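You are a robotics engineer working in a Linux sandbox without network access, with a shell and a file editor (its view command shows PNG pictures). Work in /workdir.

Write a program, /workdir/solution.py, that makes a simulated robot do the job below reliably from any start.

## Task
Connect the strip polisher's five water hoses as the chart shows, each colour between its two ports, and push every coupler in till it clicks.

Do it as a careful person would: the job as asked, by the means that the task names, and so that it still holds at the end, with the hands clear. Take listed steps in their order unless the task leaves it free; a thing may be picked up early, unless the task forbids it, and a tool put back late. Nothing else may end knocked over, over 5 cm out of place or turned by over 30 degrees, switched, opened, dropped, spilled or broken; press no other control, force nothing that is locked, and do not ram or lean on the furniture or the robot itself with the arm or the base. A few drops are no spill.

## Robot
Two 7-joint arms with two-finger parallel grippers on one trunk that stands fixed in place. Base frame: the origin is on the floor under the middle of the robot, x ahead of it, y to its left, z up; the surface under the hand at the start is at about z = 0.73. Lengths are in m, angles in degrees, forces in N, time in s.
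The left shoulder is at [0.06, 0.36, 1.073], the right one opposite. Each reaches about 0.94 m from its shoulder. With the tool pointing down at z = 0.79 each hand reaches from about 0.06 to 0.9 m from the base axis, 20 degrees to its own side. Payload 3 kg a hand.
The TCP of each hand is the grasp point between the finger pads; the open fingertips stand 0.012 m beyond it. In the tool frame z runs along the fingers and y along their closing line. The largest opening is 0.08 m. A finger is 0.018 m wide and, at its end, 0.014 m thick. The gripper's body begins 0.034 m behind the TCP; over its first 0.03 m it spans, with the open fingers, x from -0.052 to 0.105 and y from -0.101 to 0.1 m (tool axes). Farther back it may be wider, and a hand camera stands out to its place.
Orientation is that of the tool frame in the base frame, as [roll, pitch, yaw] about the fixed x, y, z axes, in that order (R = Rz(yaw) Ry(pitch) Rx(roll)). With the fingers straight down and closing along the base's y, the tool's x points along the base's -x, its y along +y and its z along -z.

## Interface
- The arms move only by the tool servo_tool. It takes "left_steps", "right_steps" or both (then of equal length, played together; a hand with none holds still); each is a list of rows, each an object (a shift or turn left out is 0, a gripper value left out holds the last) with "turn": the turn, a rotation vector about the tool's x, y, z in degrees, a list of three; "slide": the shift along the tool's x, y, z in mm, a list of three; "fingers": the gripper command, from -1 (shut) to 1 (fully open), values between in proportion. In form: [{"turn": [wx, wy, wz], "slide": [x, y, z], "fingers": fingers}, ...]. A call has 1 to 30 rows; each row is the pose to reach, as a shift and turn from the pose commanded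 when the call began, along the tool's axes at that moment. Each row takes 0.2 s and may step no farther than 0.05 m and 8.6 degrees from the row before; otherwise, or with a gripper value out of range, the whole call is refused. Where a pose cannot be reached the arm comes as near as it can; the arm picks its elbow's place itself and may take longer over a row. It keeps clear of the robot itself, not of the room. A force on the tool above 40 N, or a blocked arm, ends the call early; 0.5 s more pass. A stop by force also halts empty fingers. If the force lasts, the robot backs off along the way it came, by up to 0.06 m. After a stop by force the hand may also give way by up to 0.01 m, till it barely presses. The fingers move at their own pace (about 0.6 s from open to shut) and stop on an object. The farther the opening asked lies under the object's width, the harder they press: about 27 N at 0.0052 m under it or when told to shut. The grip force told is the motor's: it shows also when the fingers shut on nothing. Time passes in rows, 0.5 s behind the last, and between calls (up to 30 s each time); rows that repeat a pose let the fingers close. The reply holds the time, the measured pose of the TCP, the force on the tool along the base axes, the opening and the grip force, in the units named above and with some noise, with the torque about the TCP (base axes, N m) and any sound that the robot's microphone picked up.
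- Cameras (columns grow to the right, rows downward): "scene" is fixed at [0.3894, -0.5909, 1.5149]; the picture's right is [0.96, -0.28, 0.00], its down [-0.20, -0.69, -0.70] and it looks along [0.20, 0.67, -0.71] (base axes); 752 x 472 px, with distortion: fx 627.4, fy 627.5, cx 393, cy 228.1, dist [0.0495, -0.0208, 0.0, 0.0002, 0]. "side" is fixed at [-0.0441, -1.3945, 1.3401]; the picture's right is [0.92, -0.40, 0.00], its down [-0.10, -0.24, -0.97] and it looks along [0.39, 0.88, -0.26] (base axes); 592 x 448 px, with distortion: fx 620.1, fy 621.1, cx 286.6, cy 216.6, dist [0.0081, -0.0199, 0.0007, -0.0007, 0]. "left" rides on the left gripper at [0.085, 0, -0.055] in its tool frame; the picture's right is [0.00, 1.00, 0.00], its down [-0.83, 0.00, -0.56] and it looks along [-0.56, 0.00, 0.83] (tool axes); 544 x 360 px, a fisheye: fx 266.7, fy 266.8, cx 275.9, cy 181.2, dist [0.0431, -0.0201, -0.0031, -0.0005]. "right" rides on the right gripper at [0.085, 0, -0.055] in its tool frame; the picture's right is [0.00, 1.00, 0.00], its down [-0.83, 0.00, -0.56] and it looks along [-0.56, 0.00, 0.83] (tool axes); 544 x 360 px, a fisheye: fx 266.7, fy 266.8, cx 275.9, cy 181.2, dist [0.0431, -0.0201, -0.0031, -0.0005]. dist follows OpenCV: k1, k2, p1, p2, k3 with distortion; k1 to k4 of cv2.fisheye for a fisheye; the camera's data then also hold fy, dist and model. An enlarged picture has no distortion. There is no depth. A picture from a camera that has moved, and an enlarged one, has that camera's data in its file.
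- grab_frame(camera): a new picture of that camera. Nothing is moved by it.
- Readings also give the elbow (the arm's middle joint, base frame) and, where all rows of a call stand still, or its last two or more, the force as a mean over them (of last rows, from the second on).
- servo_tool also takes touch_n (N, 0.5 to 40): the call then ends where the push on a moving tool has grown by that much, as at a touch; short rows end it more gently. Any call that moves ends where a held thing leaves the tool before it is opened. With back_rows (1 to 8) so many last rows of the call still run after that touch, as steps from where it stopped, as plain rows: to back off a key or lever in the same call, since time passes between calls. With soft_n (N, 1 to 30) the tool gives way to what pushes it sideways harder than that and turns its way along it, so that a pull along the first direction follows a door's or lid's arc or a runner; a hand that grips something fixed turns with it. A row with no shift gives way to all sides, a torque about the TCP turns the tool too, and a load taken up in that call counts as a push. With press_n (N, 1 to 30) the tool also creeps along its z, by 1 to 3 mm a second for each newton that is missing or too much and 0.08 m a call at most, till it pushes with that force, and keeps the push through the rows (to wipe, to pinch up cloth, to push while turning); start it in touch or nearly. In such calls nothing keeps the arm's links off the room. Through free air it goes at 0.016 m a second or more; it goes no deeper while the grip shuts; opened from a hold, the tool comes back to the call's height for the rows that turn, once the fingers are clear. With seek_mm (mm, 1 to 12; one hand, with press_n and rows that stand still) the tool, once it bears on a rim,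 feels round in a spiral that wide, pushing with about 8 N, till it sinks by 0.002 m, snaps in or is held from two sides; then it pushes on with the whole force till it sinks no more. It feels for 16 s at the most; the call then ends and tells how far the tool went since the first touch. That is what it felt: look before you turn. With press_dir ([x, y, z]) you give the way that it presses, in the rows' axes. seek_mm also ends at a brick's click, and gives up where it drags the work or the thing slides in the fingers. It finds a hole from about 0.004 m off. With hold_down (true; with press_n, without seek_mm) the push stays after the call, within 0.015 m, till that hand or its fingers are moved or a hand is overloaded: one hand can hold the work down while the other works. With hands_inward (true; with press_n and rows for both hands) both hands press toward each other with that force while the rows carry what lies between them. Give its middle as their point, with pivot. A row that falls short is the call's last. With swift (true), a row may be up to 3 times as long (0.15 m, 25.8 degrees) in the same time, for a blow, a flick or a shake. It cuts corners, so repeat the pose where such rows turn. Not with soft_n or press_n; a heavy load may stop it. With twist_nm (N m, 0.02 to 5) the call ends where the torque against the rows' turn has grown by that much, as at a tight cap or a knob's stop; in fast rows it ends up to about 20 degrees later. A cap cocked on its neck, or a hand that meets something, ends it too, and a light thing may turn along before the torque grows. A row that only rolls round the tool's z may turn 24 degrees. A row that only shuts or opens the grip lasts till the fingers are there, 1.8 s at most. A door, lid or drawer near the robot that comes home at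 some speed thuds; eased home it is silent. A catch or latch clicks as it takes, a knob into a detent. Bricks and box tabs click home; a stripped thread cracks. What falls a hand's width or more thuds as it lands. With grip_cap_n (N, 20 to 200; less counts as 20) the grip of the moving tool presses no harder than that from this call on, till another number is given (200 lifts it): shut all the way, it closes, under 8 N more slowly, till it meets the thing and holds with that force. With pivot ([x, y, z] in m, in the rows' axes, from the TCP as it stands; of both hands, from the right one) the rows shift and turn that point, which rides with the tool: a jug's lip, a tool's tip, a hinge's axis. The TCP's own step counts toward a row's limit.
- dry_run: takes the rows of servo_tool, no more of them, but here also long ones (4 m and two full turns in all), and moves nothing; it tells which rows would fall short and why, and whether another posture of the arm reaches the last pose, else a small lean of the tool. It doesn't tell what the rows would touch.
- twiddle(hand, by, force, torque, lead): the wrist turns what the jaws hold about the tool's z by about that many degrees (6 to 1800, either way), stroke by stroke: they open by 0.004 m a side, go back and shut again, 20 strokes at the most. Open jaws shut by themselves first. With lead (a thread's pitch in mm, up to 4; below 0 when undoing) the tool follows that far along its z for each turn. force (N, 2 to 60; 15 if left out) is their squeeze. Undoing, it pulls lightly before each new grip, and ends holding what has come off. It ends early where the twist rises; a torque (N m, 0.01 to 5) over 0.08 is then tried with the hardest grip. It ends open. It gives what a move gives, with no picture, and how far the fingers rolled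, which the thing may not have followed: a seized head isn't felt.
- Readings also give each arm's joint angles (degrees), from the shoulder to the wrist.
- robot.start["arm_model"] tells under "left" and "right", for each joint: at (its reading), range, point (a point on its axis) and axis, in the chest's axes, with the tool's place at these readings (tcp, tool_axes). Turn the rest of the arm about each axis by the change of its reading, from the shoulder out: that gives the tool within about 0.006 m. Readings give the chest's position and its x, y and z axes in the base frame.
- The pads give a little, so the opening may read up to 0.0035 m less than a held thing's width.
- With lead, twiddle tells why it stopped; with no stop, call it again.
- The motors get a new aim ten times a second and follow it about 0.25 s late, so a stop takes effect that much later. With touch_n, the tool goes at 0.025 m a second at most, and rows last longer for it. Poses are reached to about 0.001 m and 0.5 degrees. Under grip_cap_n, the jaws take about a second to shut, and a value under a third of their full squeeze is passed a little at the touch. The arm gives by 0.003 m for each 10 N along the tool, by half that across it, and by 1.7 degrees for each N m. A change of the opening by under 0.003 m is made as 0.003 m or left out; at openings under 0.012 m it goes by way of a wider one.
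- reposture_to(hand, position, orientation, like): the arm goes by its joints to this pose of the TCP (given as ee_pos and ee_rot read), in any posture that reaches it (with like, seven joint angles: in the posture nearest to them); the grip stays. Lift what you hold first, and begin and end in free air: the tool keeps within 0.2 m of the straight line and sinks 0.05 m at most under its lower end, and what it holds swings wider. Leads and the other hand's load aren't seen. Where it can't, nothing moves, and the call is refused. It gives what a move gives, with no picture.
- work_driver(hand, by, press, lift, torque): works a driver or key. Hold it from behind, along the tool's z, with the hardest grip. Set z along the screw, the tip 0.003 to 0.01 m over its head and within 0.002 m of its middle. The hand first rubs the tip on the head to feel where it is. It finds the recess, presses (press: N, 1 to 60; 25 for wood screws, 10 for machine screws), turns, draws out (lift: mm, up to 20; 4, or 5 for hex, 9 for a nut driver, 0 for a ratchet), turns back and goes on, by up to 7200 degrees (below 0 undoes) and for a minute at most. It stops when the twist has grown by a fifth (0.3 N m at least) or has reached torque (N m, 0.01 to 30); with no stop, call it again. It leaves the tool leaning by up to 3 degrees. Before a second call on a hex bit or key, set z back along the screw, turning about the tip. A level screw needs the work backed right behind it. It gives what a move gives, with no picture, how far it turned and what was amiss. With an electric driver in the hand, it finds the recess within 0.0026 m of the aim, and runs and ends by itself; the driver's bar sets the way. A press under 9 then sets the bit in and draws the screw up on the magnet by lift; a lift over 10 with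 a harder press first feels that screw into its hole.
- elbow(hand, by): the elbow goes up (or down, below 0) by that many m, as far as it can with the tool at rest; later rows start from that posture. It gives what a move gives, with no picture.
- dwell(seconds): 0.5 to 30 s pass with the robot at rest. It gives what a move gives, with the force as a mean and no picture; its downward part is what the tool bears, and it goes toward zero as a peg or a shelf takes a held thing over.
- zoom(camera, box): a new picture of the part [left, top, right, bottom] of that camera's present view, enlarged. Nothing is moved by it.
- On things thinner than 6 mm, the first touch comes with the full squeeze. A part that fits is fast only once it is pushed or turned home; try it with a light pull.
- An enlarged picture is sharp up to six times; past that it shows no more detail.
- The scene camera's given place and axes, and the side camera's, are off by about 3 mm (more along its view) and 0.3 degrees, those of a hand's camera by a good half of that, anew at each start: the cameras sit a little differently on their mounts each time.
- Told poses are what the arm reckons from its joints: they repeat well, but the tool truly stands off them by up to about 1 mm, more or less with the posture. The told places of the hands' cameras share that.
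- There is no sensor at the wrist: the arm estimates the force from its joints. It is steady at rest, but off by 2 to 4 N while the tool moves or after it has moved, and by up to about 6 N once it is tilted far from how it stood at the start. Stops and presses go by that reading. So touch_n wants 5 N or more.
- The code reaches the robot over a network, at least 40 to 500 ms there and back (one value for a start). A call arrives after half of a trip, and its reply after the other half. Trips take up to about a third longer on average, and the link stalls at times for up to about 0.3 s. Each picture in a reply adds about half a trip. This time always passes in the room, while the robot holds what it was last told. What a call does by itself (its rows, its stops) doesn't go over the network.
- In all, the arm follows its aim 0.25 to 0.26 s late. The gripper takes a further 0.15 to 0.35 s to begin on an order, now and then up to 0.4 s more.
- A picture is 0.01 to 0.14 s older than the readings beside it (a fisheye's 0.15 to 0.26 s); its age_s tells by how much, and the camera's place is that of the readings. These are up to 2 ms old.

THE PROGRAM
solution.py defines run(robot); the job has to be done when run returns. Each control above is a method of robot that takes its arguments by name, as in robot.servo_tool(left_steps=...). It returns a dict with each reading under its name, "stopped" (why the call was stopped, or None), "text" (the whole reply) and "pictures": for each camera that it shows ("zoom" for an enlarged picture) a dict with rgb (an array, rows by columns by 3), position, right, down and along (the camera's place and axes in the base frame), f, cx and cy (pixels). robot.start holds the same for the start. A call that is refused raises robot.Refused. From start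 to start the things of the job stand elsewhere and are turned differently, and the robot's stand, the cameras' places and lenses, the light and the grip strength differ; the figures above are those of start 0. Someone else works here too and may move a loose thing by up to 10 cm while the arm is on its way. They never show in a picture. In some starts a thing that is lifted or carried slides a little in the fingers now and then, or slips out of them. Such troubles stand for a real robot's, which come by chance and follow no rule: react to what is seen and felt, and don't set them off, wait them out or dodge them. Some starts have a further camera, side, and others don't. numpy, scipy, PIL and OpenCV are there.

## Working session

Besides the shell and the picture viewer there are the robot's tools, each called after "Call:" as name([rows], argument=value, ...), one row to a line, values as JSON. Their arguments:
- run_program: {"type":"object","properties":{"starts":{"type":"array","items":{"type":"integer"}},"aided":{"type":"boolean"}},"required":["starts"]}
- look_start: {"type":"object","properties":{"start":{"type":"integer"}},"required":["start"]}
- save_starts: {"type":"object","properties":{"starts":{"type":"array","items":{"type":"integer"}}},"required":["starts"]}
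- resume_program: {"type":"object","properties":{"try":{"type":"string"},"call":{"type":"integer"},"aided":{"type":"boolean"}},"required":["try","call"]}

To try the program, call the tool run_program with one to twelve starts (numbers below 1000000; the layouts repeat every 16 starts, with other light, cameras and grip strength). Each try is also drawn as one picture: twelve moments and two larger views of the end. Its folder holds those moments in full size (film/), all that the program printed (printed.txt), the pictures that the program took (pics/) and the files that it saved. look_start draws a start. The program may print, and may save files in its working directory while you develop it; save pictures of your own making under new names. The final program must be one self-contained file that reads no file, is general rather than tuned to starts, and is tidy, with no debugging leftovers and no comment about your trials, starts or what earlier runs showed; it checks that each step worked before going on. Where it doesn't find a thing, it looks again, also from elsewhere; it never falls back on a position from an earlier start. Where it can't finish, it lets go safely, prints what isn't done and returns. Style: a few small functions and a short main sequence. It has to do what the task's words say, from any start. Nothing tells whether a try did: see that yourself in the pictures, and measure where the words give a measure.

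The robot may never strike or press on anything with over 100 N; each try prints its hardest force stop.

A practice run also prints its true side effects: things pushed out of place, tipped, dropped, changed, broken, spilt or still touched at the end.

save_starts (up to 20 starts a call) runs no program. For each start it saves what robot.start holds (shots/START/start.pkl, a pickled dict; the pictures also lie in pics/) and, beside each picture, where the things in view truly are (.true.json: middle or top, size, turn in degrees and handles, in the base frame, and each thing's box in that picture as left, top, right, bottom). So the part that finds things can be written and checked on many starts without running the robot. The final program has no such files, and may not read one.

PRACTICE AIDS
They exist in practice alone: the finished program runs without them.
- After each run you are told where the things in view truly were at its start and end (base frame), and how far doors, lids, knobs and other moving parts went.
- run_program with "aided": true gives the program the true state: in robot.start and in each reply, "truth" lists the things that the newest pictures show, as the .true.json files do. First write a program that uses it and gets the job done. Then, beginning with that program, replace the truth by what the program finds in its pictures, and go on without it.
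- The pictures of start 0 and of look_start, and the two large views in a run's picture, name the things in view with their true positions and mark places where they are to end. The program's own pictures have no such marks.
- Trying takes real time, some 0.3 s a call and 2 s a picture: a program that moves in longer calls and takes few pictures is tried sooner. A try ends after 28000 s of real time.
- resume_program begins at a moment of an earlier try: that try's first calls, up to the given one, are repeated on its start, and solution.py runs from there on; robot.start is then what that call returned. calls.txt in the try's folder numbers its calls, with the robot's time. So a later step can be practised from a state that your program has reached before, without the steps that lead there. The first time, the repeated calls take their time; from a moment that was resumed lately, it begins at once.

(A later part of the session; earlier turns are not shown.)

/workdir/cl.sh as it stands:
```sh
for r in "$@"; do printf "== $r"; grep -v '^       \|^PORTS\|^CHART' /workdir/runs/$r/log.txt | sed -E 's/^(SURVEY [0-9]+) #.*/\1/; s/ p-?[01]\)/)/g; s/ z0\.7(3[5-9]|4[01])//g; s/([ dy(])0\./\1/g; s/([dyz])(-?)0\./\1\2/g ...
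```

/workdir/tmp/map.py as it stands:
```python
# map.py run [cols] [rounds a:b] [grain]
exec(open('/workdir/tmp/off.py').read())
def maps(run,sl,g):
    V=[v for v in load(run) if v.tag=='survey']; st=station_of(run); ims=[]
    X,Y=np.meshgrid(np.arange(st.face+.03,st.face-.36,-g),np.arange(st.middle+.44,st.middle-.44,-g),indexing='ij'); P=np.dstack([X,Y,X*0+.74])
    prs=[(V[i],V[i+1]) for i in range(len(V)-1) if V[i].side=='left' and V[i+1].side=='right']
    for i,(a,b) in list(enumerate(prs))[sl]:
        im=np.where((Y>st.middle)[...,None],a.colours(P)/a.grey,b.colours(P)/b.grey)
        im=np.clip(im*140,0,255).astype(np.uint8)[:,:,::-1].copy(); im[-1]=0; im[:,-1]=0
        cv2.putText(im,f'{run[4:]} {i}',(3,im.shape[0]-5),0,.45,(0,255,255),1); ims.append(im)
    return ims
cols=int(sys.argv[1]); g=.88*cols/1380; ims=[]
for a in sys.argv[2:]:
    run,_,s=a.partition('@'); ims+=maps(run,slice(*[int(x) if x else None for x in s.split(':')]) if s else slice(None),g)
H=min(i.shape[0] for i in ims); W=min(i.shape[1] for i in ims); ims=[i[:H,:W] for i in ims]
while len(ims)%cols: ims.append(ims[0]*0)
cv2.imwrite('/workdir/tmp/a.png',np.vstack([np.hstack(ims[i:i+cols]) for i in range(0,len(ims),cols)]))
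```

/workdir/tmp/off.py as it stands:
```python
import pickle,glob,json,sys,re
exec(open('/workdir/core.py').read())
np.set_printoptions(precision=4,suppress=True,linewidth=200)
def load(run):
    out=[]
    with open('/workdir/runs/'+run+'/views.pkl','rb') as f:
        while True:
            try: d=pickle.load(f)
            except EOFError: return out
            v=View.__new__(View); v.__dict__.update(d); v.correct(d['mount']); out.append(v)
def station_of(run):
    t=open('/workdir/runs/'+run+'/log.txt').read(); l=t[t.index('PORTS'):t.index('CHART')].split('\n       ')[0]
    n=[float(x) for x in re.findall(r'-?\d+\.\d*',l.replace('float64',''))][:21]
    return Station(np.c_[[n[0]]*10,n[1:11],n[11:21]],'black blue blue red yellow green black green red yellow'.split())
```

View /workdir/tmp/a.png

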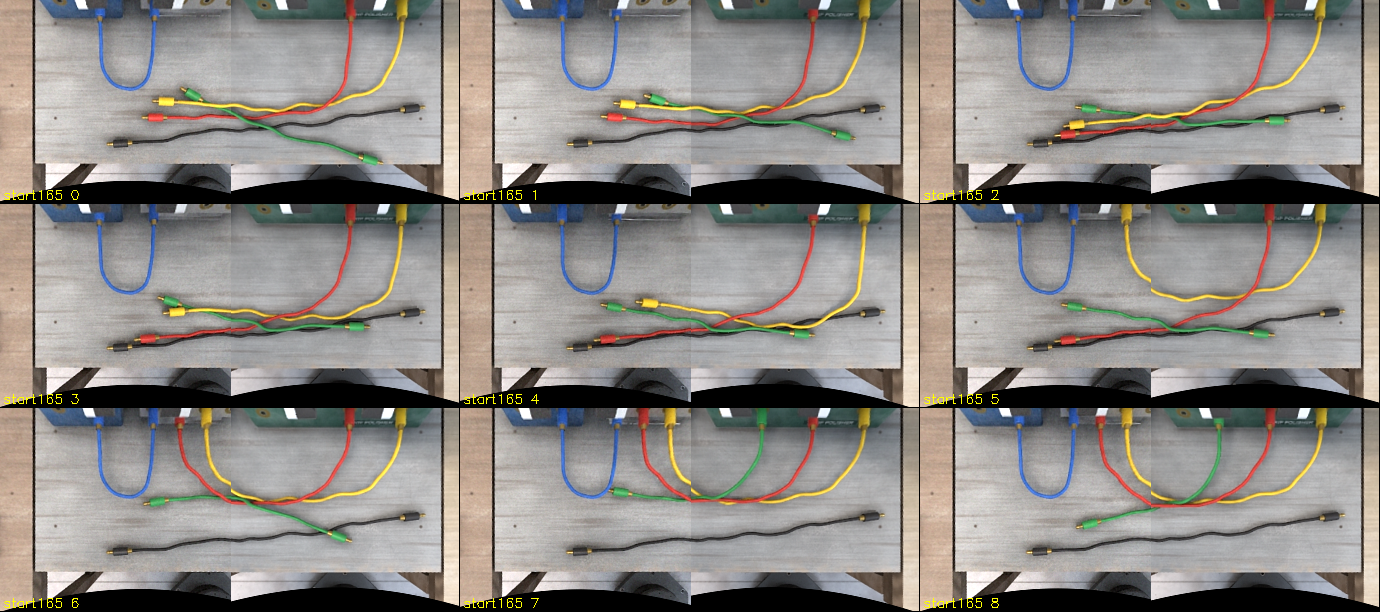

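Call:
run_program(starts=[181,197,213,193,178,167,171,152,154,157,158,163])

```text
start 181: the program ran to its end; ended at 1433 s after 636 calls; force stops 0; side effects: none; picture: runs/044_start181/film.png
truly, at the start (base frame, m): blue hose middle [0.653, 0.276, 0.734]; blue coupler middle [0.652, 0.433, 0.738], turned -7.0 degrees; blue coupler middle [0.653, 0.118, 0.738], turned -6.0 degrees; yellow hose middle [0.571, 0.209, 0.734]; yellow coupler middle [0.563, 0.481, 0.738], turned -5.0 degrees; yellow coupler middle [0.576, -0.063, 0.738], turned -4.0 degrees; red hose middle [0.529, 0.235, 0.734]; red coupler middle [0.52, 0.487, 0.738], turned -1.0 degrees; red coupler middle [0.537, -0.018, 0.738], turned 0.0 degrees; black hose middle [0.468, 0.177, 0.734]; black coupler middle [0.435, 0.457, 0.738], turned -1.0 degrees; black coupler middle [0.503, -0.104, 0.738], turned 5.0 degrees; green hose middle [0.464, 0.163, 0.737]; green coupler middle [0.544, 0.326, 0.739], turned -129.0 degrees; green coupler middle [0.42, -0.012, 0.738], turned 2.0 degrees
truly, at the end (base frame, m): blue hose middle [0.581, 0.44, 0.778]; blue coupler middle [0.666, 0.486, 0.782], turned -91.0 degrees; blue coupler middle [0.666, 0.396, 0.782], turned -89.0 degrees; yellow hose middle [0.565, 0.122, 0.753]; yellow coupler middle [0.666, 0.308, 0.782], turned -86.0 degrees; yellow coupler middle [0.666, -0.065, 0.782], turned -138.0 degrees; red hose middle [0.566, 0.187, 0.762]; red coupler middle [0.666, 0.352, 0.782], turned -49.0 degrees; red coupler middle [0.666, 0.02, 0.782], turned -154.0 degrees; black hose middle [0.557, 0.359, 0.761]; black coupler middle [0.666, 0.554, 0.782], turned -92.0 degrees; black coupler middle [0.666, 0.169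, 0.772], turned -31.0 degrees; green hose middle [0.575, 0.181, 0.764]; green coupler middle [0.666, 0.264, 0.782], turned -77.0 degrees; green coupler middle [0.666, 0.105, 0.782], turned 151.0 degrees; slotted rail middle [0.433, 0.82, 0.742], turned -89.0 degrees
END 1433.2 10

start 197: the program ran to its end; ended at 2300 s after 1051 calls; force stops 1, the hardest at 40 N; side effects: none; picture: runs/044_start197/film.png
truly, at the start (base frame, m): blue hose middle [0.653, 0.276, 0.734]; blue coupler middle [0.652, 0.433, 0.738], turned -7.0 degrees; blue coupler middle [0.653, 0.118, 0.738], turned -6.0 degrees; yellow hose middle [0.571, 0.209, 0.734]; yellow coupler middle [0.563, 0.481, 0.738], turned -5.0 degrees; yellow coupler middle [0.576, -0.063, 0.738], turned -4.0 degrees; red hose middle [0.529, 0.235, 0.734]; red coupler middle [0.52, 0.487, 0.738], turned -1.0 degrees; red coupler middle [0.537, -0.018, 0.738], turned 0.0 degrees; black hose middle [0.468, 0.177, 0.734]; black coupler middle [0.435, 0.457, 0.738], turned -1.0 degrees; black coupler middle [0.503, -0.104, 0.738], turned 5.0 degrees; green hose middle [0.464, 0.163, 0.737]; green coupler middle [0.544, 0.326, 0.739], turned -129.0 degrees; green coupler middle [0.42, -0.012, 0.738], turned 2.0 degrees
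truly, at the end (base frame, m): blue hose middle [0.581, 0.436, 0.775]; blue coupler middle [0.666, 0.486, 0.781], turned -89.0 degrees; blue coupler middle [0.666, 0.396, 0.782], turned -90.0 degrees; yellow hose middle [0.563, 0.125, 0.757]; yellow coupler middle [0.666, 0.308, 0.782], turned 11.0 degrees; yellow coupler middle [0.666, -0.065, 0.782], turned 163.0 degrees; red hose middle [0.567, 0.185, 0.76]; red coupler middle [0.666, 0.352, 0.782], turned -24.0 degrees; red coupler middle [0.666, 0.02, 0.782], turned -153.0 degrees; black hose middle [0.557, 0.358, 0.76]; black coupler middle [0.666, 0.554, 0.782], turned -113.0 degrees; black coupler middle [0.666, 0.168, 0.772], turned -94.0 degrees; green hose middle [0.577, 0.186, 0.767]; green coupler middle [0.666, 0.264, 0.782], turned -91.0 degrees; green coupler middle [0.666, 0.105, 0.782], turned -89.0 degrees; slotted rail middle [0.433, 0.82, 0.742], turned -89.0 degrees
END 2300.3 10

start 213: the program ran to its end; ended at 1209 s after 609 calls; force stops 0; side effects: none; picture: runs/044_start213/film.png
truly, at the start (base frame, m): blue hose middle [0.653, 0.276, 0.734]; blue coupler middle [0.652, 0.433, 0.738], turned -7.0 degrees; blue coupler middle [0.653, 0.118, 0.738], turned -6.0 degrees; yellow hose middle [0.571, 0.209, 0.734]; yellow coupler middle [0.563, 0.481, 0.738], turned -5.0 degrees; yellow coupler middle [0.576, -0.063, 0.738], turned -4.0 degrees; red hose middle [0.529, 0.235, 0.734]; red coupler middle [0.52, 0.487, 0.738], turned -1.0 degrees; red coupler middle [0.537, -0.018, 0.738], turned 0.0 degrees; black hose middle [0.468, 0.177, 0.734]; black coupler middle [0.435, 0.457, 0.738], turned -1.0 degrees; black coupler middle [0.503, -0.104,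 0.738], turned 5.0 degrees; green hose middle [0.464, 0.163, 0.737]; green coupler middle [0.544, 0.326, 0.739], turned -129.0 degrees; green coupler middle [0.42, -0.012, 0.738], turned 2.0 degrees
truly, at the end (base frame, m): blue hose middle [0.581, 0.441, 0.775]; blue coupler middle [0.666, 0.486, 0.782], turned -90.0 degrees; blue coupler middle [0.666, 0.396, 0.782], turned -91.0 degrees; yellow hose middle [0.565, 0.122, 0.753]; yellow coupler middle [0.666, 0.308, 0.782], turned -65.0 degrees; yellow coupler middle [0.666, -0.065, 0.782], turned -156.0 degrees; red hose middle [0.566, 0.188, 0.763]; red coupler middle [0.666, 0.352, 0.782], turned 57.0 degrees; red coupler middle [0.666, 0.02, 0.782], turned 179.0 degrees; black hose middle [0.556, 0.358, 0.761]; black coupler middle [0.666, 0.554, 0.782], turned -144.0 degrees; black coupler middle [0.666, 0.168, 0.772], turned -19.0 degrees; green hose middle [0.575, 0.18, 0.764]; green coupler middle [0.666, 0.264, 0.782], turned -122.0 degrees; green coupler middle [0.666, 0.105, 0.782], turned 155.0 degrees; slotted rail middle [0.433, 0.82, 0.742], turned -89.0 degrees
END 1208.7 10

start 193: the program ran to its end; ended at 1124 s after 516 calls; force stops 1, the hardest at 40 N; side effects: none; picture: runs/044_start193/film.png
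truly, at the start (base frame, m): blue hose middle [0.659, 0.238, 0.734]; blue coupler middle [0.664, 0.395, 0.738], turned -5.0 degrees; blue coupler middle [0.653, 0.081, 0.738], turned -4.0 degrees; yellow hose middle [0.672, 0.151, 0.734]; yellow coupler middle [0.699, 0.423, 0.738], turned -13.0 degrees; yellow coupler middle [0.643, -0.119, 0.738], turned -12.0 degrees; red hose middle [0.588, 0.086, 0.734]; red coupler middle [0.6, 0.338, 0.738], turned -7.0 degrees; red coupler middle [0.577, -0.166, 0.738], turned -3.0 degrees; black hose middle [0.609, 0.172, 0.736]; black coupler middle [0.65, 0.45, 0.738], turned -3.0 degrees; black coupler middle [0.547, -0.103, 0.738], turned 170.0 degrees; green hose middle [0.537, -0.036, 0.734]; green coupler middle [0.553, 0.146, 0.738], turned -6.0 degrees; green coupler middle [0.522, -0.218, 0.738], turned -8.0 degrees
truly, at the end (base frame, m): blue hose middle [0.632, 0.343, 0.773]; blue coupler middle [0.716, 0.387, 0.782], turned -53.0 degrees; blue coupler middle [0.716, 0.296, 0.782], turned -98.0 degrees; yellow hose middle [0.615, 0.023, 0.753]; yellow coupler middle [0.716, 0.208, 0.782], turned -61.0 degrees; yellow coupler middle [0.717, -0.165, 0.782], turned -155.0 degrees; red hose middle [0.615, 0.085, 0.762]; red coupler middle [0.716, 0.252, 0.782], turned 65.0 degrees; red coupler middle [0.716, -0.079, 0.782], turned 151.0 degrees; black hose middle [0.612, 0.262, 0.755]; black coupler middle [0.716, 0.454, 0.782], turned 92.0 degrees; black coupler middle [0.716, 0.069, 0.772], turned 88.0 degrees; green hose middle [0.624, 0.084, 0.77]; green coupler middle [0.716, 0.165, 0.782], turned -89.0 degrees; green coupler middle [0.716, 0.006, 0.782], turned -177.0 degrees; slotted rail middle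 [0.483, 0.72, 0.742], turned -89.0 degrees
END 1123.8 10

start 178: the program ran to its end; ended at 1602 s after 698 calls; force stops 0; side effects: none; picture: runs/044_start178/film.png
truly, at the start (base frame, m): blue hose middle [0.657, 0.201, 0.734]; blue coupler middle [0.657, 0.358, 0.738], turned -7.0 degrees; blue coupler middle [0.656, 0.043, 0.738], turned -6.0 degrees; yellow hose middle [0.676, 0.066, 0.734]; yellow coupler middle [0.695, 0.338, 0.738], turned -8.0 degrees; yellow coupler middle [0.654, -0.205, 0.738], turned -12.0 degrees; red hose middle [0.548, 0.034, 0.736]; red coupler middle [0.588, 0.283, 0.738], turned -4.0 degrees; red coupler middle [0.489, -0.211, 0.738], turned -9.0 degrees; black hose middle [0.608, 0.168, 0.734]; black coupler middle [0.569, 0.448, 0.738], turned 8.0 degrees; black coupler middle [0.619, -0.114, 0.738], turned -3.0 degrees; green hose middle [0.542, 0.027, 0.734]; green coupler middle [0.5, 0.205, 0.738], turned 8.0 degrees; green coupler middle [0.593, -0.148, 0.738], turned 15.0 degrees
truly, at the end (base frame, m): blue hose middle [0.631, 0.34, 0.782]; blue coupler middle [0.716, 0.386, 0.782], turned 89.0 degrees; blue coupler middle [0.716, 0.296, 0.782], turned 91.0 degrees; yellow hose middle [0.615, 0.022, 0.753]; yellow coupler middle [0.716, 0.208, 0.782], turned -59.0 degrees; yellow coupler middle [0.716, -0.165, 0.782], turned -167.0 degrees; red hose middle [0.616, 0.085, 0.758]; red coupler middle [0.716, 0.251, 0.782], turned -35.0 degrees; red coupler middle [0.716, -0.08, 0.782], turned -179.0 degrees; black hose middle [0.608, 0.261, 0.755]; black coupler middle [0.716, 0.454, 0.782], turned 92.0 degrees; black coupler middle [0.716, 0.069, 0.772], turned 89.0 degrees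; green hose middle [0.623, 0.085, 0.771]; green coupler middle [0.716, 0.164, 0.782], turned 72.0 degrees; green coupler middle [0.716, 0.005, 0.782], turned -117.0 degrees; slotted rail middle [0.483, 0.72, 0.742], turned -89.0 degrees
END 1602.0 10

start 167: the program ran to its end; ended at 1392 s after 598 calls; force stops 0; side effects: none; picture: runs/044_start167/film.png
truly, at the start (base frame, m): blue hose middle [0.749, 0.24, 0.734]; blue coupler middle [0.753, 0.397, 0.738], turned -8.0 degrees; blue coupler middle [0.744, 0.082, 0.738], turned -8.0 degrees; yellow hose middle [0.711, 0.162, 0.734]; yellow coupler middle [0.713, 0.435, 0.738], turned -7.0 degrees; yellow coupler middle [0.706, -0.11, 0.738], turned -7.0 degrees; red hose middle [0.644, 0.056, 0.734]; red coupler middle [0.637, 0.309, 0.738], turned 3.0 degrees; red coupler middle [0.648, -0.197, 0.738], turned 6.0 degrees; black hose middle [0.596, 0.065, 0.735]; black coupler middle [0.595, 0.347, 0.738], turned 1.0 degrees; black coupler middle [0.61, -0.218, 0.738], turned 12.0 degrees; green hose middle [0.582, 0.208, 0.735]; green coupler middle [0.546, 0.387, 0.738], turned 17.0 degrees; green coupler middle [0.588, 0.027, 0.739], turned -109.0 degrees
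truly, at the end (base frame, m): blue hose middle [0.682, 0.343, 0.774]; blue coupler middle [0.766, 0.386, 0.782], turned -86.0 degrees; blue coupler middle [0.766, 0.296, 0.782], turned -94.0 degrees; yellow hose middle [0.666, 0.022, 0.753]; yellow coupler middle [0.766, 0.208, 0.781], turned 8.0 degrees; yellow coupler middle [0.766, -0.164, 0.782], turned -174.0 degrees; red hose middle [0.667, 0.086, 0.757]; red coupler middle [0.766, 0.252, 0.782], turned -85.0 degrees; red coupler middle [0.766, -0.08, 0.782], turned -146.0 degrees; black hose middle [0.657, 0.262, 0.761]; black coupler middle [0.766, 0.454, 0.781], turned 89.0 degrees; black coupler middle [0.766, 0.069, 0.772], turned 89.0 degrees; green hose middle [0.673, 0.084, 0.77]; green coupler middle [0.766, 0.164, 0.782], turned -77.0 degrees; green coupler middle [0.766, 0.006, 0.782], turned 145.0 degrees; slotted rail middle [0.533, 0.72, 0.742], turned -89.0 degrees
END 1392.1 10

start 171: the program ran to its end; ended at 1033 s after 497 calls; force stops 0; side effects: none; picture: runs/044_start171/film.png
truly, at the start (base frame, m): blue hose middle [0.626, 0.121, 0.734]; blue coupler middle [0.623, 0.278, 0.738], turned -2.0 degrees; blue coupler middle [0.619, -0.036, 0.738], turned -7.0 degrees; yellow hose middle [0.652, 0.083, 0.734]; yellow coupler middle [0.653, 0.355, 0.738], turned -1.0 degrees; yellow coupler middle [0.645, -0.19, 0.738], turned -3.0 degrees; red hose middle [0.557, 0.162, 0.734]; red coupler middle [0.567, 0.415, 0.738], turned -5.0 degrees; red coupler middle [0.546, -0.09, 0.738], turned -4.0 degrees; black hose middle [0.457, 0.092, 0.734]; black coupler middle [0.484, 0.373, 0.738], turned -10.0 degrees; black coupler middle [0.428, -0.189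, 0.738], turned -9.0 degrees; green hose middle [0.464, 0.163, 0.736]; green coupler middle [0.447, 0.343, 0.738], turned 46.0 degrees; green coupler middle [0.527, -0.005, 0.738], turned -55.0 degrees
truly, at the end (base frame, m): blue hose middle [0.582, 0.342, 0.774]; blue coupler middle [0.666, 0.386, 0.782], turned -67.0 degrees; blue coupler middle [0.666, 0.296, 0.782], turned -97.0 degrees; yellow hose middle [0.564, 0.022, 0.755]; yellow coupler middle [0.666, 0.208, 0.782], turned -30.0 degrees; yellow coupler middle [0.666, -0.165, 0.782], turned -153.0 degrees; red hose middle [0.566, 0.085, 0.761]; red coupler middle [0.666, 0.252, 0.782], turned -123.0 degrees; red coupler middle [0.666, -0.08, 0.782], turned 177.0 degrees; black hose middle [0.557, 0.258, 0.76]; black coupler middle [0.666, 0.454, 0.782], turned 135.0 degrees; black coupler middle [0.666, 0.068, 0.772], turned -6.0 degrees; green hose middle [0.575, 0.083, 0.766]; green coupler middle [0.666, 0.164, 0.782], turned 82.0 degrees; green coupler middle [0.666, 0.005, 0.782], turned -102.0 degrees; slotted rail middle [0.433, 0.72, 0.742], turned -89.0 degrees
END 1033.4 10

start 152: the program ran to its end; ended at 1030 s after 493 calls; force stops 0; side effects: none; picture: runs/044_start152/film.png
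truly, at the start (base frame, m): blue hose middle [0.616, 0.106, 0.734]; blue coupler middle [0.601, 0.263, 0.738], turned 5.0 degrees; blue coupler middle [0.619, -0.052, 0.738], turned 0.0 degrees; yellow hose middle [0.597, 0.078, 0.734]; yellow coupler middle [0.586, 0.351, 0.738], turned -2.0 degrees; yellow coupler middle [0.613, -0.194, 0.738], turned -1.0 degrees; red hose middle [0.525, 0.072, 0.734]; red coupler middle [0.53, 0.324, 0.738], turned -4.0 degrees; red coupler middle [0.518, -0.18, 0.738], turned -3.0 degrees; black hose middle [0.434, 0.08, 0.734]; black coupler middle [0.426, 0.362, 0.738], turned -4.0 degrees; black coupler middle [0.442, -0.203, 0.738], turned -3.0 degrees; green hose middle [0.461, 0.081, 0.734]; green coupler middle [0.46, 0.263, 0.738], turned -4.0 degrees; green coupler middle [0.464, -0.102, 0.738], turned -6.0 degrees
truly, at the end (base frame, m): blue hose middle [0.582, 0.343, 0.775]; blue coupler middle [0.666, 0.386, 0.782], turned 89.0 degrees; blue coupler middle [0.666, 0.296, 0.782], turned 89.0 degrees; yellow hose middle [0.564, 0.023, 0.754]; yellow coupler middle [0.666, 0.208, 0.782], turned -89.0 degrees; yellow coupler middle [0.666, -0.164, 0.782], turned 177.0 degrees; red hose middle [0.566, 0.086, 0.761]; red coupler middle [0.666, 0.252, 0.782], turned -84.0 degrees; red coupler middle [0.666, -0.079, 0.782], turned -163.0 degrees; black hose middle [0.557, 0.259, 0.76]; black coupler middle [0.666, 0.454, 0.782], turned 86.0 degrees; black coupler middle [0.666, 0.068, 0.772], turned -22.0 degrees; green hose middle [0.575, 0.083, 0.766]; green coupler middle [0.666, 0.164, 0.782], turned -69.0 degrees; green coupler middle [0.666, 0.005, 0.782], turned -154.0 degrees; slotted rail middle [0.433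, 0.72, 0.742], turned -89.0 degrees
END 1029.5 10

start 154: the program ran to its end; ended at 978 s after 444 calls; force stops 0; side effects: none; picture: runs/044_start154/film.png
truly, at the start (base frame, m): blue hose middle [0.684, 0.322, 0.734]; blue coupler middle [0.668, 0.479, 0.738], turned -1.0 degrees; blue coupler middle [0.699, 0.165, 0.738], turned -1.0 degrees; yellow hose middle [0.643, 0.164, 0.734]; yellow coupler middle [0.618, 0.436, 0.738], turned -2.0 degrees; yellow coupler middle [0.664, -0.107, 0.738], turned -1.0 degrees; red hose middle [0.586, 0.215, 0.734]; red coupler middle [0.577, 0.468, 0.738], turned -1.0 degrees; red coupler middle [0.592, -0.037, 0.738], turned 0.0 degrees; black hose middle [0.515, 0.116, 0.734]; black coupler middle [0.544, 0.397, 0.738], turned -7.0 degrees; black coupler middle [0.482, -0.165, 0.738], turned -6.0 degrees; green hose middle [0.49, 0.184, 0.734]; green coupler middle [0.509, 0.365, 0.738], turned -6.0 degrees; green coupler middle [0.469, 0.003, 0.738], turned -9.0 degrees
truly, at the end (base frame, m): blue hose middle [0.632, 0.393, 0.775]; blue coupler middle [0.716, 0.436, 0.782], turned -63.0 degrees; blue coupler middle [0.716, 0.346, 0.782], turned 76.0 degrees; yellow hose middle [0.614, 0.072, 0.754]; yellow coupler middle [0.716, 0.257, 0.782], turned -123.0 degrees; yellow coupler middle [0.716, -0.115, 0.782], turned 178.0 degrees; red hose middle [0.616, 0.136, 0.76]; red coupler middle [0.716, 0.302, 0.782], turned 42.0 degrees; red coupler middle [0.716, -0.03, 0.782], turned -149.0 degrees; black hose middle [0.607, 0.308, 0.76]; black coupler middle [0.716, 0.504, 0.782], turned 89.0 degrees; black coupler middle [0.716, 0.118, 0.772], turned -169.0 degrees; green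 hose middle [0.625, 0.133, 0.765]; green coupler middle [0.716, 0.214, 0.782], turned 69.0 degrees; green coupler middle [0.716, 0.055, 0.782], turned 110.0 degrees; slotted rail middle [0.483, 0.77, 0.742], turned -89.0 degrees
END 978.2 10

start 157: the program ran to its end; ended at 1049 s after 499 calls; force stops 0; side effects: none; picture: runs/044_start157/film.png
truly, at the start (base frame, m): blue hose middle [0.689, 0.217, 0.734]; blue coupler middle [0.681, 0.374, 0.738], turned -1.0 degrees; blue coupler middle [0.707, 0.061, 0.738], turned 8.0 degrees; yellow hose middle [0.644, 0.065, 0.734]; yellow coupler middle [0.638, 0.337, 0.738], turned -3.0 degrees; yellow coupler middle [0.649, -0.208, 0.738], turned -1.0 degrees; red hose middle [0.609, 0.111, 0.734]; red coupler middle [0.594, 0.363, 0.738], turned 5.0 degrees; red coupler middle [0.587, -0.139, 0.738], turned -12.0 degrees; black hose middle [0.542, 0.187, 0.734]; black coupler middle [0.552, 0.469, 0.738], turned -8.0 degrees; black coupler middle [0.532, -0.096, 0.738], turned -7.0 degrees; green hose middle [0.482, 0.083, 0.734]; green coupler middle [0.489, 0.265, 0.738], turned -6.0 degrees; green coupler middle [0.478, -0.099, 0.738], turned -8.0 degrees
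truly, at the end (base frame, m): blue hose middle [0.632, 0.342, 0.775]; blue coupler middle [0.716, 0.386, 0.782], turned -51.0 degrees; blue coupler middle [0.716, 0.296, 0.782], turned 88.0 degrees; yellow hose middle [0.614, 0.022, 0.754]; yellow coupler middle [0.716, 0.208, 0.782], turned -77.0 degrees; yellow coupler middle [0.716, -0.165, 0.782], turned -159.0 degrees; red hose middle [0.616, 0.085, 0.761]; red coupler middle [0.716, 0.252, 0.782], turned -81.0 degrees; red coupler middle [0.716, -0.08, 0.782], turned -130.0 degrees; black hose middle [0.606, 0.258, 0.76]; black coupler middle [0.716, 0.454, 0.782], turned -111.0 degrees; black coupler middle [0.716, 0.068, 0.772], turned -83.0 degrees; green hose middle [0.625, 0.083, 0.767]; green coupler middle [0.716, 0.164, 0.782], turned 90.0 degrees; green coupler middle [0.716, 0.005, 0.781], turned 92.0 degrees; slotted rail middle [0.483, 0.72, 0.742], turned -89.0 degrees
END 1048.7 10

start 158: the program ran to its end; ended at 1055 s after 567 calls; force stops 1, the hardest at 40 N; side effects: wl green hose a on the floor; wl green hose b on the floor; picture: runs/044_start158/film.png
truly, at the start (base frame, m): blue hose middle [0.674, 0.266, 0.734]; blue coupler middle [0.673, 0.424, 0.738], turned -6.0 degrees; blue coupler middle [0.675, 0.109, 0.738], turned -6.0 degrees; yellow hose middle [0.627, 0.071, 0.734]; yellow coupler middle [0.616, 0.343, 0.738], turned -5.0 degrees; yellow coupler middle [0.635, -0.201, 0.738], turned -4.0 degrees; red hose middle [0.579, 0.142, 0.734]; red coupler middle [0.572, 0.394, 0.738], turned -2.0 degrees; red coupler middle [0.583, -0.11, 0.738], turned -1.0 degrees; black hose middle [0.545, 0.203, 0.734]; black coupler middle [0.551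, 0.485, 0.738], turned -7.0 degrees; black coupler middle [0.539, -0.08, 0.738], turned -6.0 degrees; green hose middle [0.491, 0.095, 0.734]; green coupler middle [0.509, 0.277, 0.738], turned -10.0 degrees; green coupler middle [0.477, -0.087, 0.738], turned -11.0 degrees
truly, at the end (base frame, m): blue hose middle [0.632, 0.343, 0.775]; blue coupler middle [0.716, 0.387, 0.782], turned 47.0 degrees; blue coupler middle [0.716, 0.296, 0.782], turned 64.0 degrees; yellow hose middle [0.615, 0.022, 0.754]; yellow coupler middle [0.716, 0.208, 0.782], turned -69.0 degrees; yellow coupler middle [0.717, -0.165, 0.782], turned -173.0 degrees; red hose middle [0.616, 0.085, 0.759]; red coupler middle [0.716, 0.252, 0.782], turned -83.0 degrees; red coupler middle [0.716, -0.079, 0.782], turned 105.0 degrees; black hose middle [0.607, 0.26, 0.756]; black coupler middle [0.716, 0.454, 0.782], turned -91.0 degrees; black coupler middle [0.716, 0.069, 0.772], turned 75.0 degrees; green hose middle [0.283, 0.061, 0.006]; green coupler middle [0.374, -0.097, 0.008], turned 33.0 degrees; green coupler middle [0.202, 0.224, 0.009], turned -163.0 degrees; slotted rail middle [0.483, 0.72, 0.742], turned -89.0 degrees
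Not done: the green hose is not plugged into port 6, counted from the left.
Not done: the green hose is not plugged into port 8, counted from the left.
END 1054.7 8

start 163: the program ran to its end; ended at 1102 s after 468 calls; force stops 0; side effects: none; picture: runs/044_start163/film.png
truly, at the start (base frame, m): blue hose middle [0.632, 0.234, 0.734]; blue coupler middle [0.617, 0.391, 0.738], turned -2.0 degrees; blue coupler middle [0.646, 0.077, 0.738], turned -1.0 degrees; yellow hose middle [0.575, 0.2, 0.734]; yellow coupler middle [0.568, 0.473, 0.738], turned -5.0 degrees; yellow coupler middle [0.58, -0.072, 0.738], turned -5.0 degrees; red hose middle [0.526, 0.23, 0.734]; red coupler middle [0.528, 0.482, 0.738], turned -4.0 degrees; red coupler middle [0.522, -0.023, 0.738], turned -3.0 degrees; black hose middle [0.463, 0.281, 0.734]; black coupler middle [0.45, 0.563, 0.738], turned -3.0 degrees; black coupler middle [0.475, -0.002, 0.738], turned -2.0 degrees; green hose middle [0.444, 0.11, 0.734]; green coupler middle [0.423, 0.291, 0.738], turned 2.0 degrees; green coupler middle [0.468, -0.071, 0.738], turned 1.0 degrees
truly, at the end (base frame, m): blue hose middle [0.58, 0.44, 0.782]; blue coupler middle [0.666, 0.487, 0.782], turned -91.0 degrees; blue coupler middle [0.666, 0.396, 0.782], turned -90.0 degrees; yellow hose middle [0.564, 0.122, 0.754]; yellow coupler middle [0.666, 0.308, 0.782], turned -62.0 degrees; yellow coupler middle [0.666, -0.064, 0.782], turned -156.0 degrees; red hose middle [0.566, 0.186, 0.76]; red coupler middle [0.666, 0.352, 0.782], turned -19.0 degrees; red coupler middle [0.666, 0.021, 0.782], turned 169.0 degrees; black hose middle [0.556, 0.358, 0.76]; black coupler middle [0.666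, 0.554, 0.782], turned -124.0 degrees; black coupler middle [0.666, 0.169, 0.772], turned -48.0 degrees; green hose middle [0.575, 0.184, 0.767]; green coupler middle [0.666, 0.264, 0.782], turned 89.0 degrees; green coupler middle [0.666, 0.105, 0.782], turned 90.0 degrees; slotted rail middle [0.433, 0.82, 0.742], turned -89.0 degrees
END 1101.9 10
```

```bash
cd /workdir; sh cl.sh 044_start158 | grep -v '^[0-9]* *$'; sh cl.sh 044_start197; python tmp/map.py 3 044_start158@0:12:1
```

```text
== 044_start158
0 red d145 y-107 h271 S9 OK2
1 yel d093 y-198 h272 r-7 E D 31,-8
2 yel d123 y-206 h271 S8 OK1
3 ASIDE red d160 y326 h82 E D 52,-20
4 ASIDE yel d114 y284 h75 E D 2,-36
5 blue d054 y421 h90 r-47 E D 70,0
6 blue d129 y419 h96 S8 OK1
7 blue d138 y157 h273 S12 OK2
8 yel d116 y251 h70 S8 OK1
9 red d216 y302 z750 h86 S6 OK1
10 grn d251 y-084 h265 S9 FORCE#308 PUSH False -15 0 2 n10 THUD 733.1
11 blk d188 y-076 h268 S10 OK2
12 blk d172 y525 h80 S9 OK1
59 END 1054.7 [0, 1, 2, 3, 4, 6, 8, 9]
== 044_start197
0 ASIDE blue d025 y121 h270 r-76 E D 127,20
1 red d141 y-015 h272 S5 OK1
2 yel d102 y-061 h271 r2 E D 22,-32
3 yel d124 y-092 h270 S6 OK1
4 ASIDE red d152 y441 h89 E D 40,-68
5 ASIDE yel d106 y395 h82 r8 E D 34,-44
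6 blue d050 y426 h62 r-33 E D 58,60
7 blue d109 y490 h68 S9 OK2
8 blue d186 y270 z743 h263 S13 PUSH ok -13 n1
9 ASIDE grn d132 y320 h50 E D 60,32
10 yel d212 y371 h80 p-5 COV113 E D -64,-16
11 ASIDE grn d132 y332 h48 COV56 E D -15,-13
12 ASIDE grn d270 y003 h260 E D -42,-44
13 ASIDE grn d145 y310 h68 COV36 E D 55,116
14 yel NONE atd212 y188 h282 s0.77 
15 yel NONE atd203 y164 h290 s0.80 
16 yel NONE atd212 y198 h281 s0.77 
17 yel NONE atd212 y197 h283 s0.77 
18 yel NONE atd203 y165 h289 s0.80 
19 red d231 y390 h98 COV185 E D -71,-32
20 red d159 y364 h78 COV88 E D 37,12
21 red d196 y379 h81 S8 OK1
22 yel d110 y387 h84 r3 E POP 1163.2 SNAG d121 y384 z778 SNAG d133 y380 z830 Dfail 78,-24 SEAT [2] 1:1.3 AGAIN 1 S5 FORCE#562 SEAT [2] 9:0.8
23 blue d071 y310 h317 r0 E no Dfail 101,84
24 ASIDE yel d129 y384 h88 r3 COV93 E SNAG d142 y380 z766 SNAG d150 y378 z817 Dfail 59,-16
25 ASIDE grn d176 y419 h105 COV109 E D 24,-44
26 ASIDE grn d175 y399 h109 COV82 E D 25,-28
27 ASIDE grn d172 y394 h109 COV132 E D -19,7
28 blue d123 y334 z742 h308 p-14 S8 PUSH ok -26 n1
29 grn d220 y073 h230 S11 OK1
30 yel d146 y360 h97 r-1 E D 50,-16
31 grn d219 y354 h99 COV44 S no grn d219 y354 h99 COV41 E D 9,-32
32 grn d257 y328 h112 S13 OK1
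33 ASIDE blk d244 y455 h91 E D -44,100
34 blk d196 y-003 h275 S9 OK2
35 yel d185 y357 h84 COV65 S13 PUSH ok -14 n1
36 blk d206 y596 h83 S10 OK1 SEAT 1:2.0 4:1.6 9:0.9 AGAIN 1 S5 AGAIN 4 S6 SEAT 4:0.9 9:0.8 END 2300.3 [0, 1, 2, 3, 4, 5, 6, 7, 8, 9]
```

View /workdir/tmp/a.png

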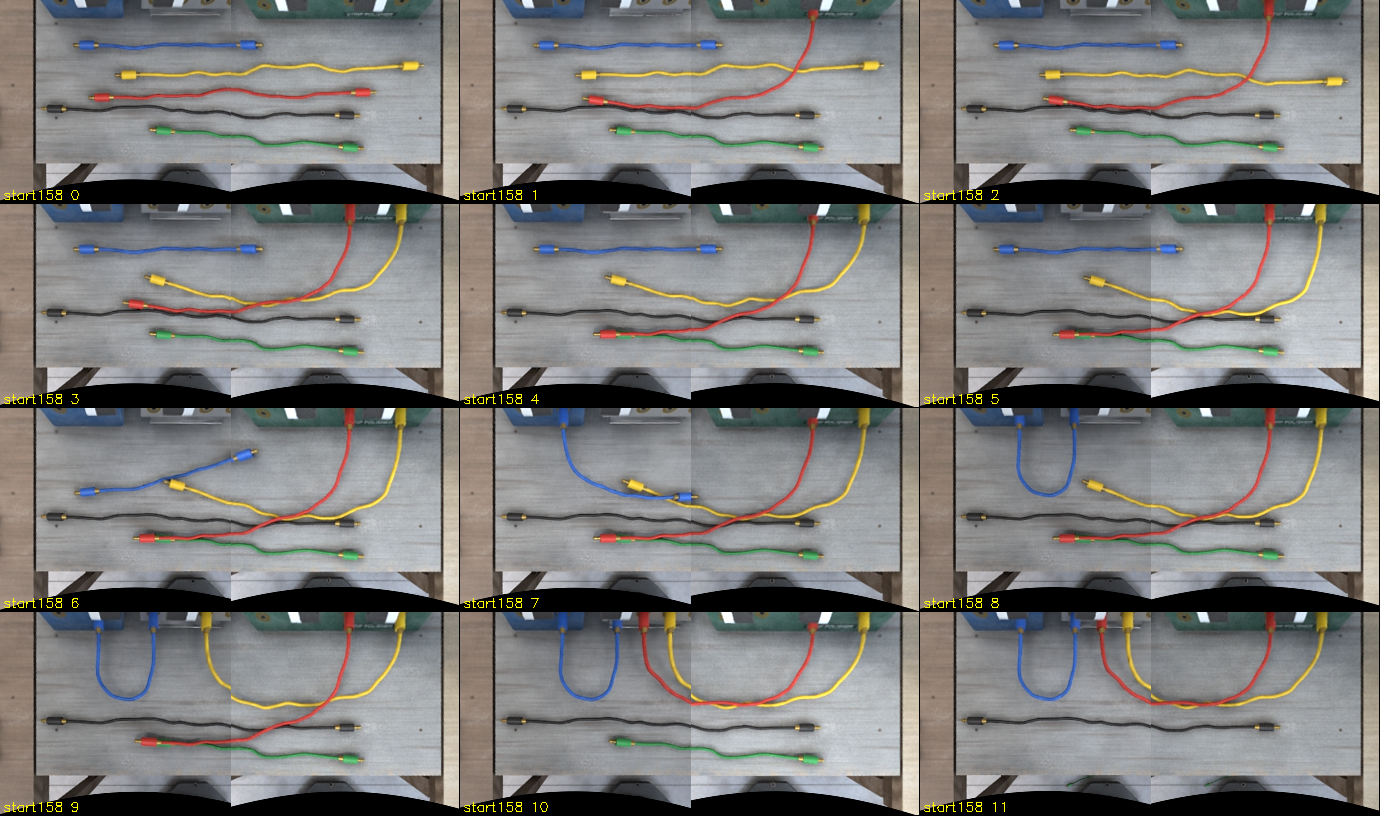

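```bash
cd /workdir && awk '/^SURVEY 10 /,/^SURVEY 11 /' runs/044_start158/log.txt | cut -c1-250; ls runs/044_start158/film; grep -h "PUSH False" runs/03[3-9]_*/log.txt runs/04*/log.txt
```

```text
SURVEY 10 #285 t626.9 plugged [1, 2, 3, 4, 8, 9] 5gre(d0.219 y0.273 z0.738 h85 p0) 7gre(d0.252 y-0.085 z0.738 h264 p0) 0bla(d0.177 y0.482 z0.738 h88 p0) 6bla(d0.190 y-0.078 z0.738 h270 p0)
       r #287 633.1 [ 0.431 -0.08   0.91 ] [180.  10.] err [ 0.2 -1.2  0. ] 0.2 -0.1 F [1.1 0.7 1.8] w 0.0238 q [  4   5  31 138   4  46  32] 
       r #289 635.2 [ 0.521 -0.089  0.91 ] [180.  10.] err [-0.2  0.1 -0.3] -0.3 -0.1 F [ 0.7 -0.2  2.2] w 0.0238 q [  0  17  29 123  -4  51  33] 
  I r green (d0.251 y-0.084 z0.737 h265 p-0)  r98 
       r #291 639.7 [ 0.478 -0.077  0.91 ] [265.  35.] err [0.3 0.3 0.6] 0.4 0.1 F [-2.2  0.9  0.3] w 0.0238 q [ 10  24  35 115 -36  79 -22] 
       r #292 641.5 [ 0.478 -0.077  0.795] [265.  35.] err [-0.8  0.1 -0.4] -0.3 0.0 F [1.  2.4 2.1] w 0.0238 q [ 13  38  31 113 -44  70 -13] 
       r #293 642.8 [ 0.478 -0.077  0.767] [265.  35.] err [ 0.7  0.4 -0.1] 0.2 0.1 F [0.5 2.1 2.8] w 0.0238 q [ 14  42  29 112 -46  69 -12] 
       r #294 646.2 [ 0.478 -0.077  0.742] [265.  35.] err [-0.4 -0.1  3.6] 0.0 0.0 F [-1.   2.5  2.2] w 0.0238 q [ 15  44  28 111 -47  68 -11] touch_n stopped in row 13 (right hand): the force on the tool changed by as much as was asked; the
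       r #295 647.1 [ 0.477 -0.077  0.746] [265.  35.] err [0.3 0.3 0.4] 0.0 -0.1 F [-1.7  1.9  1. ] w 0.0238 q [ 15  44  28 111 -47  68 -11] 
       r #296 649.0 [ 0.478 -0.076  0.746] [265.  35.] err [-0.1 -0.1  0. ] 0.0 0.0 F [-1.3  1.9  1.1] w 0.015 q [ 15  44  28 111 -47  68 -11] 
  S9
       r #297 651.9 [ 0.49  -0.068  0.8  ] [265.  35.] err [ 0.1 -0.1  0.1] 0.0 0.0 F [-1.2  2.7 -0.1] w 0.015 q [ 14  39  30 110 -44  72 -15] touch_n 
       r #298 658.0 [0.603 0.006 0.81 ] [310.  35.] err [-0.2 -0.7 -0.6] -0.2 0.0 F [-0.5  0.1  0.7] w 0.015 q [ 18  46  27  97 -66  63 -47] touch_n 
       r #299 660.7 [0.653 0.006 0.81 ] [360.  35.] err [-0.3 -0.1  0.2] 0.2 -0.2 F [-0.5 -0.1 -0.7] w 0.015 q [  8  45  26 102 -91  30 -77] touch_n 
       r #300 662.6 [0.678 0.006 0.791] [360.  35.] err [-0.3  0.6 -0.2] 0.0 0.1 F [-1.2 -1.1  1.8] w 0.015 q [  9  50  25  96 -91  29 -79] touch_n 
       r #301 664.4 [0.71  0.006 0.791] [360.  35.] err [-11.9  -0.3  -0.6] 0.0 0.1 F [ 2.8  0.9 -0.7] w 0.015 q [  9  53  24  92 -89  29 -83] touch_n stopped in row 1 (right hand): the force on the tool changed by as much as was asked; the 
       r #302 681.7 [0.698 0.005 0.79 ] [360.  35.] err [4.5 0.5 2.9] 0.3 -1.4 F [ -5.2   0.4 -12.7] w 0.0154 q [ 10  53  24  91 -84  33 -89] seek_mm press_n  the right tool went since the first touch: [0.0023, 0.0003, 0.0028]
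       rock [0, -5, 0] [0.7057 0.0064 0.7951] [-20.8  -3.5  -6.2] 0.0154 None
       rock [0, 5, 0] [0.7072 0.0063 0.7956] [-22.3  -6.3  -5.7] 0.015 None
       rock [0, 0, 4] [0.7135 0.0063 0.797 ] [-22.7  -6.6  -1.1] 0.015 None
       rock [0, 0, -4] [0.7136 0.0068 0.797 ] [-19.3  -6.4  -3.6] 0.015 None
       r #307 707.0 [0.714 0.007 0.797] [360.  34.] err [-0.2 -2.5 -2.4] 0.1 2.0 F [-9.9 -7.   8. ] w 0.015 q [ 10  53  20  90 -87  23 -82] seek_mm press_n  the right tool went since the first touch: [-0.0002, -0.0023, -0.0024]
  FORCE#308
       rock [0, -8, 0] [0.7129 0.0051 0.7933] [-4.8 -1.5  2.4] 0.015 stopped in row 6 (right hand): the force on the tool passed its limit at 40 N (the readings are from after the stop); the commanded pose is now the measured one
       rock [0, 8, 0] [0.713  0.0052 0.7933] [-24.1 -10.6   6.5] 0.015 None
       rock [0, 0, 4] [0.713  0.0049 0.793 ] [-25.  -11.7   6.6] 0.015 None
       rock [0, 0, -4] [0.713  0.0056 0.793 ] [-21.1  -9.9   6.3] 0.0154 None
       r #312 715.9 [0.707 0.005 0.794] [360.  42.] err [ 6.2  1.1 -0.7] 0.1 0.4 F [-2.5  0.7 -1. ] w 0.015 q [ 17  52  14  90 -97  25 -70]  stops so far: 1, the hardest at 40 N
  PUSH False -15 0 2 n10
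       r #313 718.0 [0.653 0.006 0.793] [360.  43.] err [ 2.  -1.3  0.1] -0.0 -0.0 F [ 0.1 -0.2  0. ] w 0.015 q [  20   45   13  101 -103   27  -60]  stops so far: 1, the hardest at 40 N
       r #314 721.0 [0.603 0.006 0.81 ] [310.  35.] err [ 0.5  0.2 -0.4] -0.1 0.0 F [ 2.5  0.5 -1.3] w 0.015 q [ 24  44  20  98 -61  59 -49] touch_n  stops so far: 1, the hardest at 40 N
       r #315 727.8 [ 0.524 -0.12   0.783] [265.  35.] err [-0.3 -0.9 -0.1] 0.1 0.2 F [1.3 0.7 0. ] w 0.015 q [ 17  38  19 112 -42  65 -20] touch_n  stops so far: 1, the hardest at 40 N
       r #316 731.0 [ 0.523 -0.12   0.744] [265.  35.] err [0.1 1.  6.6] 0.0 0.0 F [-0.1  2.2  2.1] w 0.015 q [ 18  42  18 110 -44  63 -19] touch_n stopped in row 13 (right hand): the force on the tool changed by as much as was asked; the stops so fa
       r #317 731.9 [ 0.524 -0.119  0.752] [265.  35.] err [ 0.  -0.1  0. ] 0.0 0.0 F [0.  2.2 1.2] w 0.015 q [ 18  42  18 110 -44  64 -19]  stops so far: 1, the hardest at 40 N
       r #318 733.1 [ 0.524 -0.12   0.752] [265.  35.] err [0.1 0.  0.1] 0.0 0.0 F [0.1 2.4 1.3] w 0.0283 q [ 18  42  18 110 -44  64 -19]  stops so far: 1, the hardest at 40 N
  THUD 733.1
       r #319 735.9 [ 0.525 -0.105  0.802] [265.  35.] err [-0.3 -0.3  0.1] 0.1 -0.2 F [-2.4  0.3 -1. ] w 0.028 q [ 18  36  20 110 -40  68 -22] touch_n  heard: thud stops so far: 1, the hardest at 40 N
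       r #320 740.9 [ 0.525 -0.105  0.91 ] [265.  35.] err [ 0.5 -0.4 -0.2] 0.0 0.0 F [ 0.2 -0.1  0.3] w 0.07 q [ 16  24  22 111 -34  76 -28] touch_n  stops so far: 1, the hardest at 40 N
       r #321 741.8 [ 0.558 -0.106  0.93 ] [265.  35.] err [-0.4  1.2  0.6] -0.1 0.1 F [-1.   0.5 -1.3] w 0.07 q [ 16  26  22 105 -35  80 -31]  stops so far: 1, the hardest at 40 N
       l #323 747.9 [0.593 0.335 0.98 ] [180.  15.] err [-0.5  0.1  0.6] -0.1 -0.2 F [-1.3  1.8  0.3] w 0.0245 q [-15  12  19 115  -3  68   5]  stops so far: 1, the hardest at 40 N
       r #325 749.7 [ 0.593 -0.045  0.98 ] [180.  15.] err [ 0.1 -0.7 -0.5] 0.1 -0.1 F [-0.1  0.4  3. ] w 0.0234 q [26 25  3 96  6 73 26]  stops so far: 1, the hardest at 40 N
SURVEY 11 #326 t749.7 plugged [1, 2, 3, 4, 8, 9] 0bla(d0.177 y0.482 z0.738 h87 p0) 6bla(d0.189 y-0.078 z0.738 h268 p0)
00_0s.png
01_38s.png
02_78s.png
03_119s.png
04_173s.png
05_245s.png
06_347s.png
07_488s.png
08_682s.png
09_796s.png
10_931s.png
11_1055s.png
  PUSH False -14 -1 3 n10
  PUSH False -15 14 -1 n6
  PUSH False -15 0 3 n10
  PUSH False -26 12 -2 n6
  PUSH False -15 0 5 n10
  PUSH False -14 -1 3 n10
  PUSH False -15 -1 2 n10
  PUSH False -15 0 2 n10
```

```bash
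cd /workdir && python tmp/map.py 3 044_start197@9:33:1
```

```text
(no output)
```

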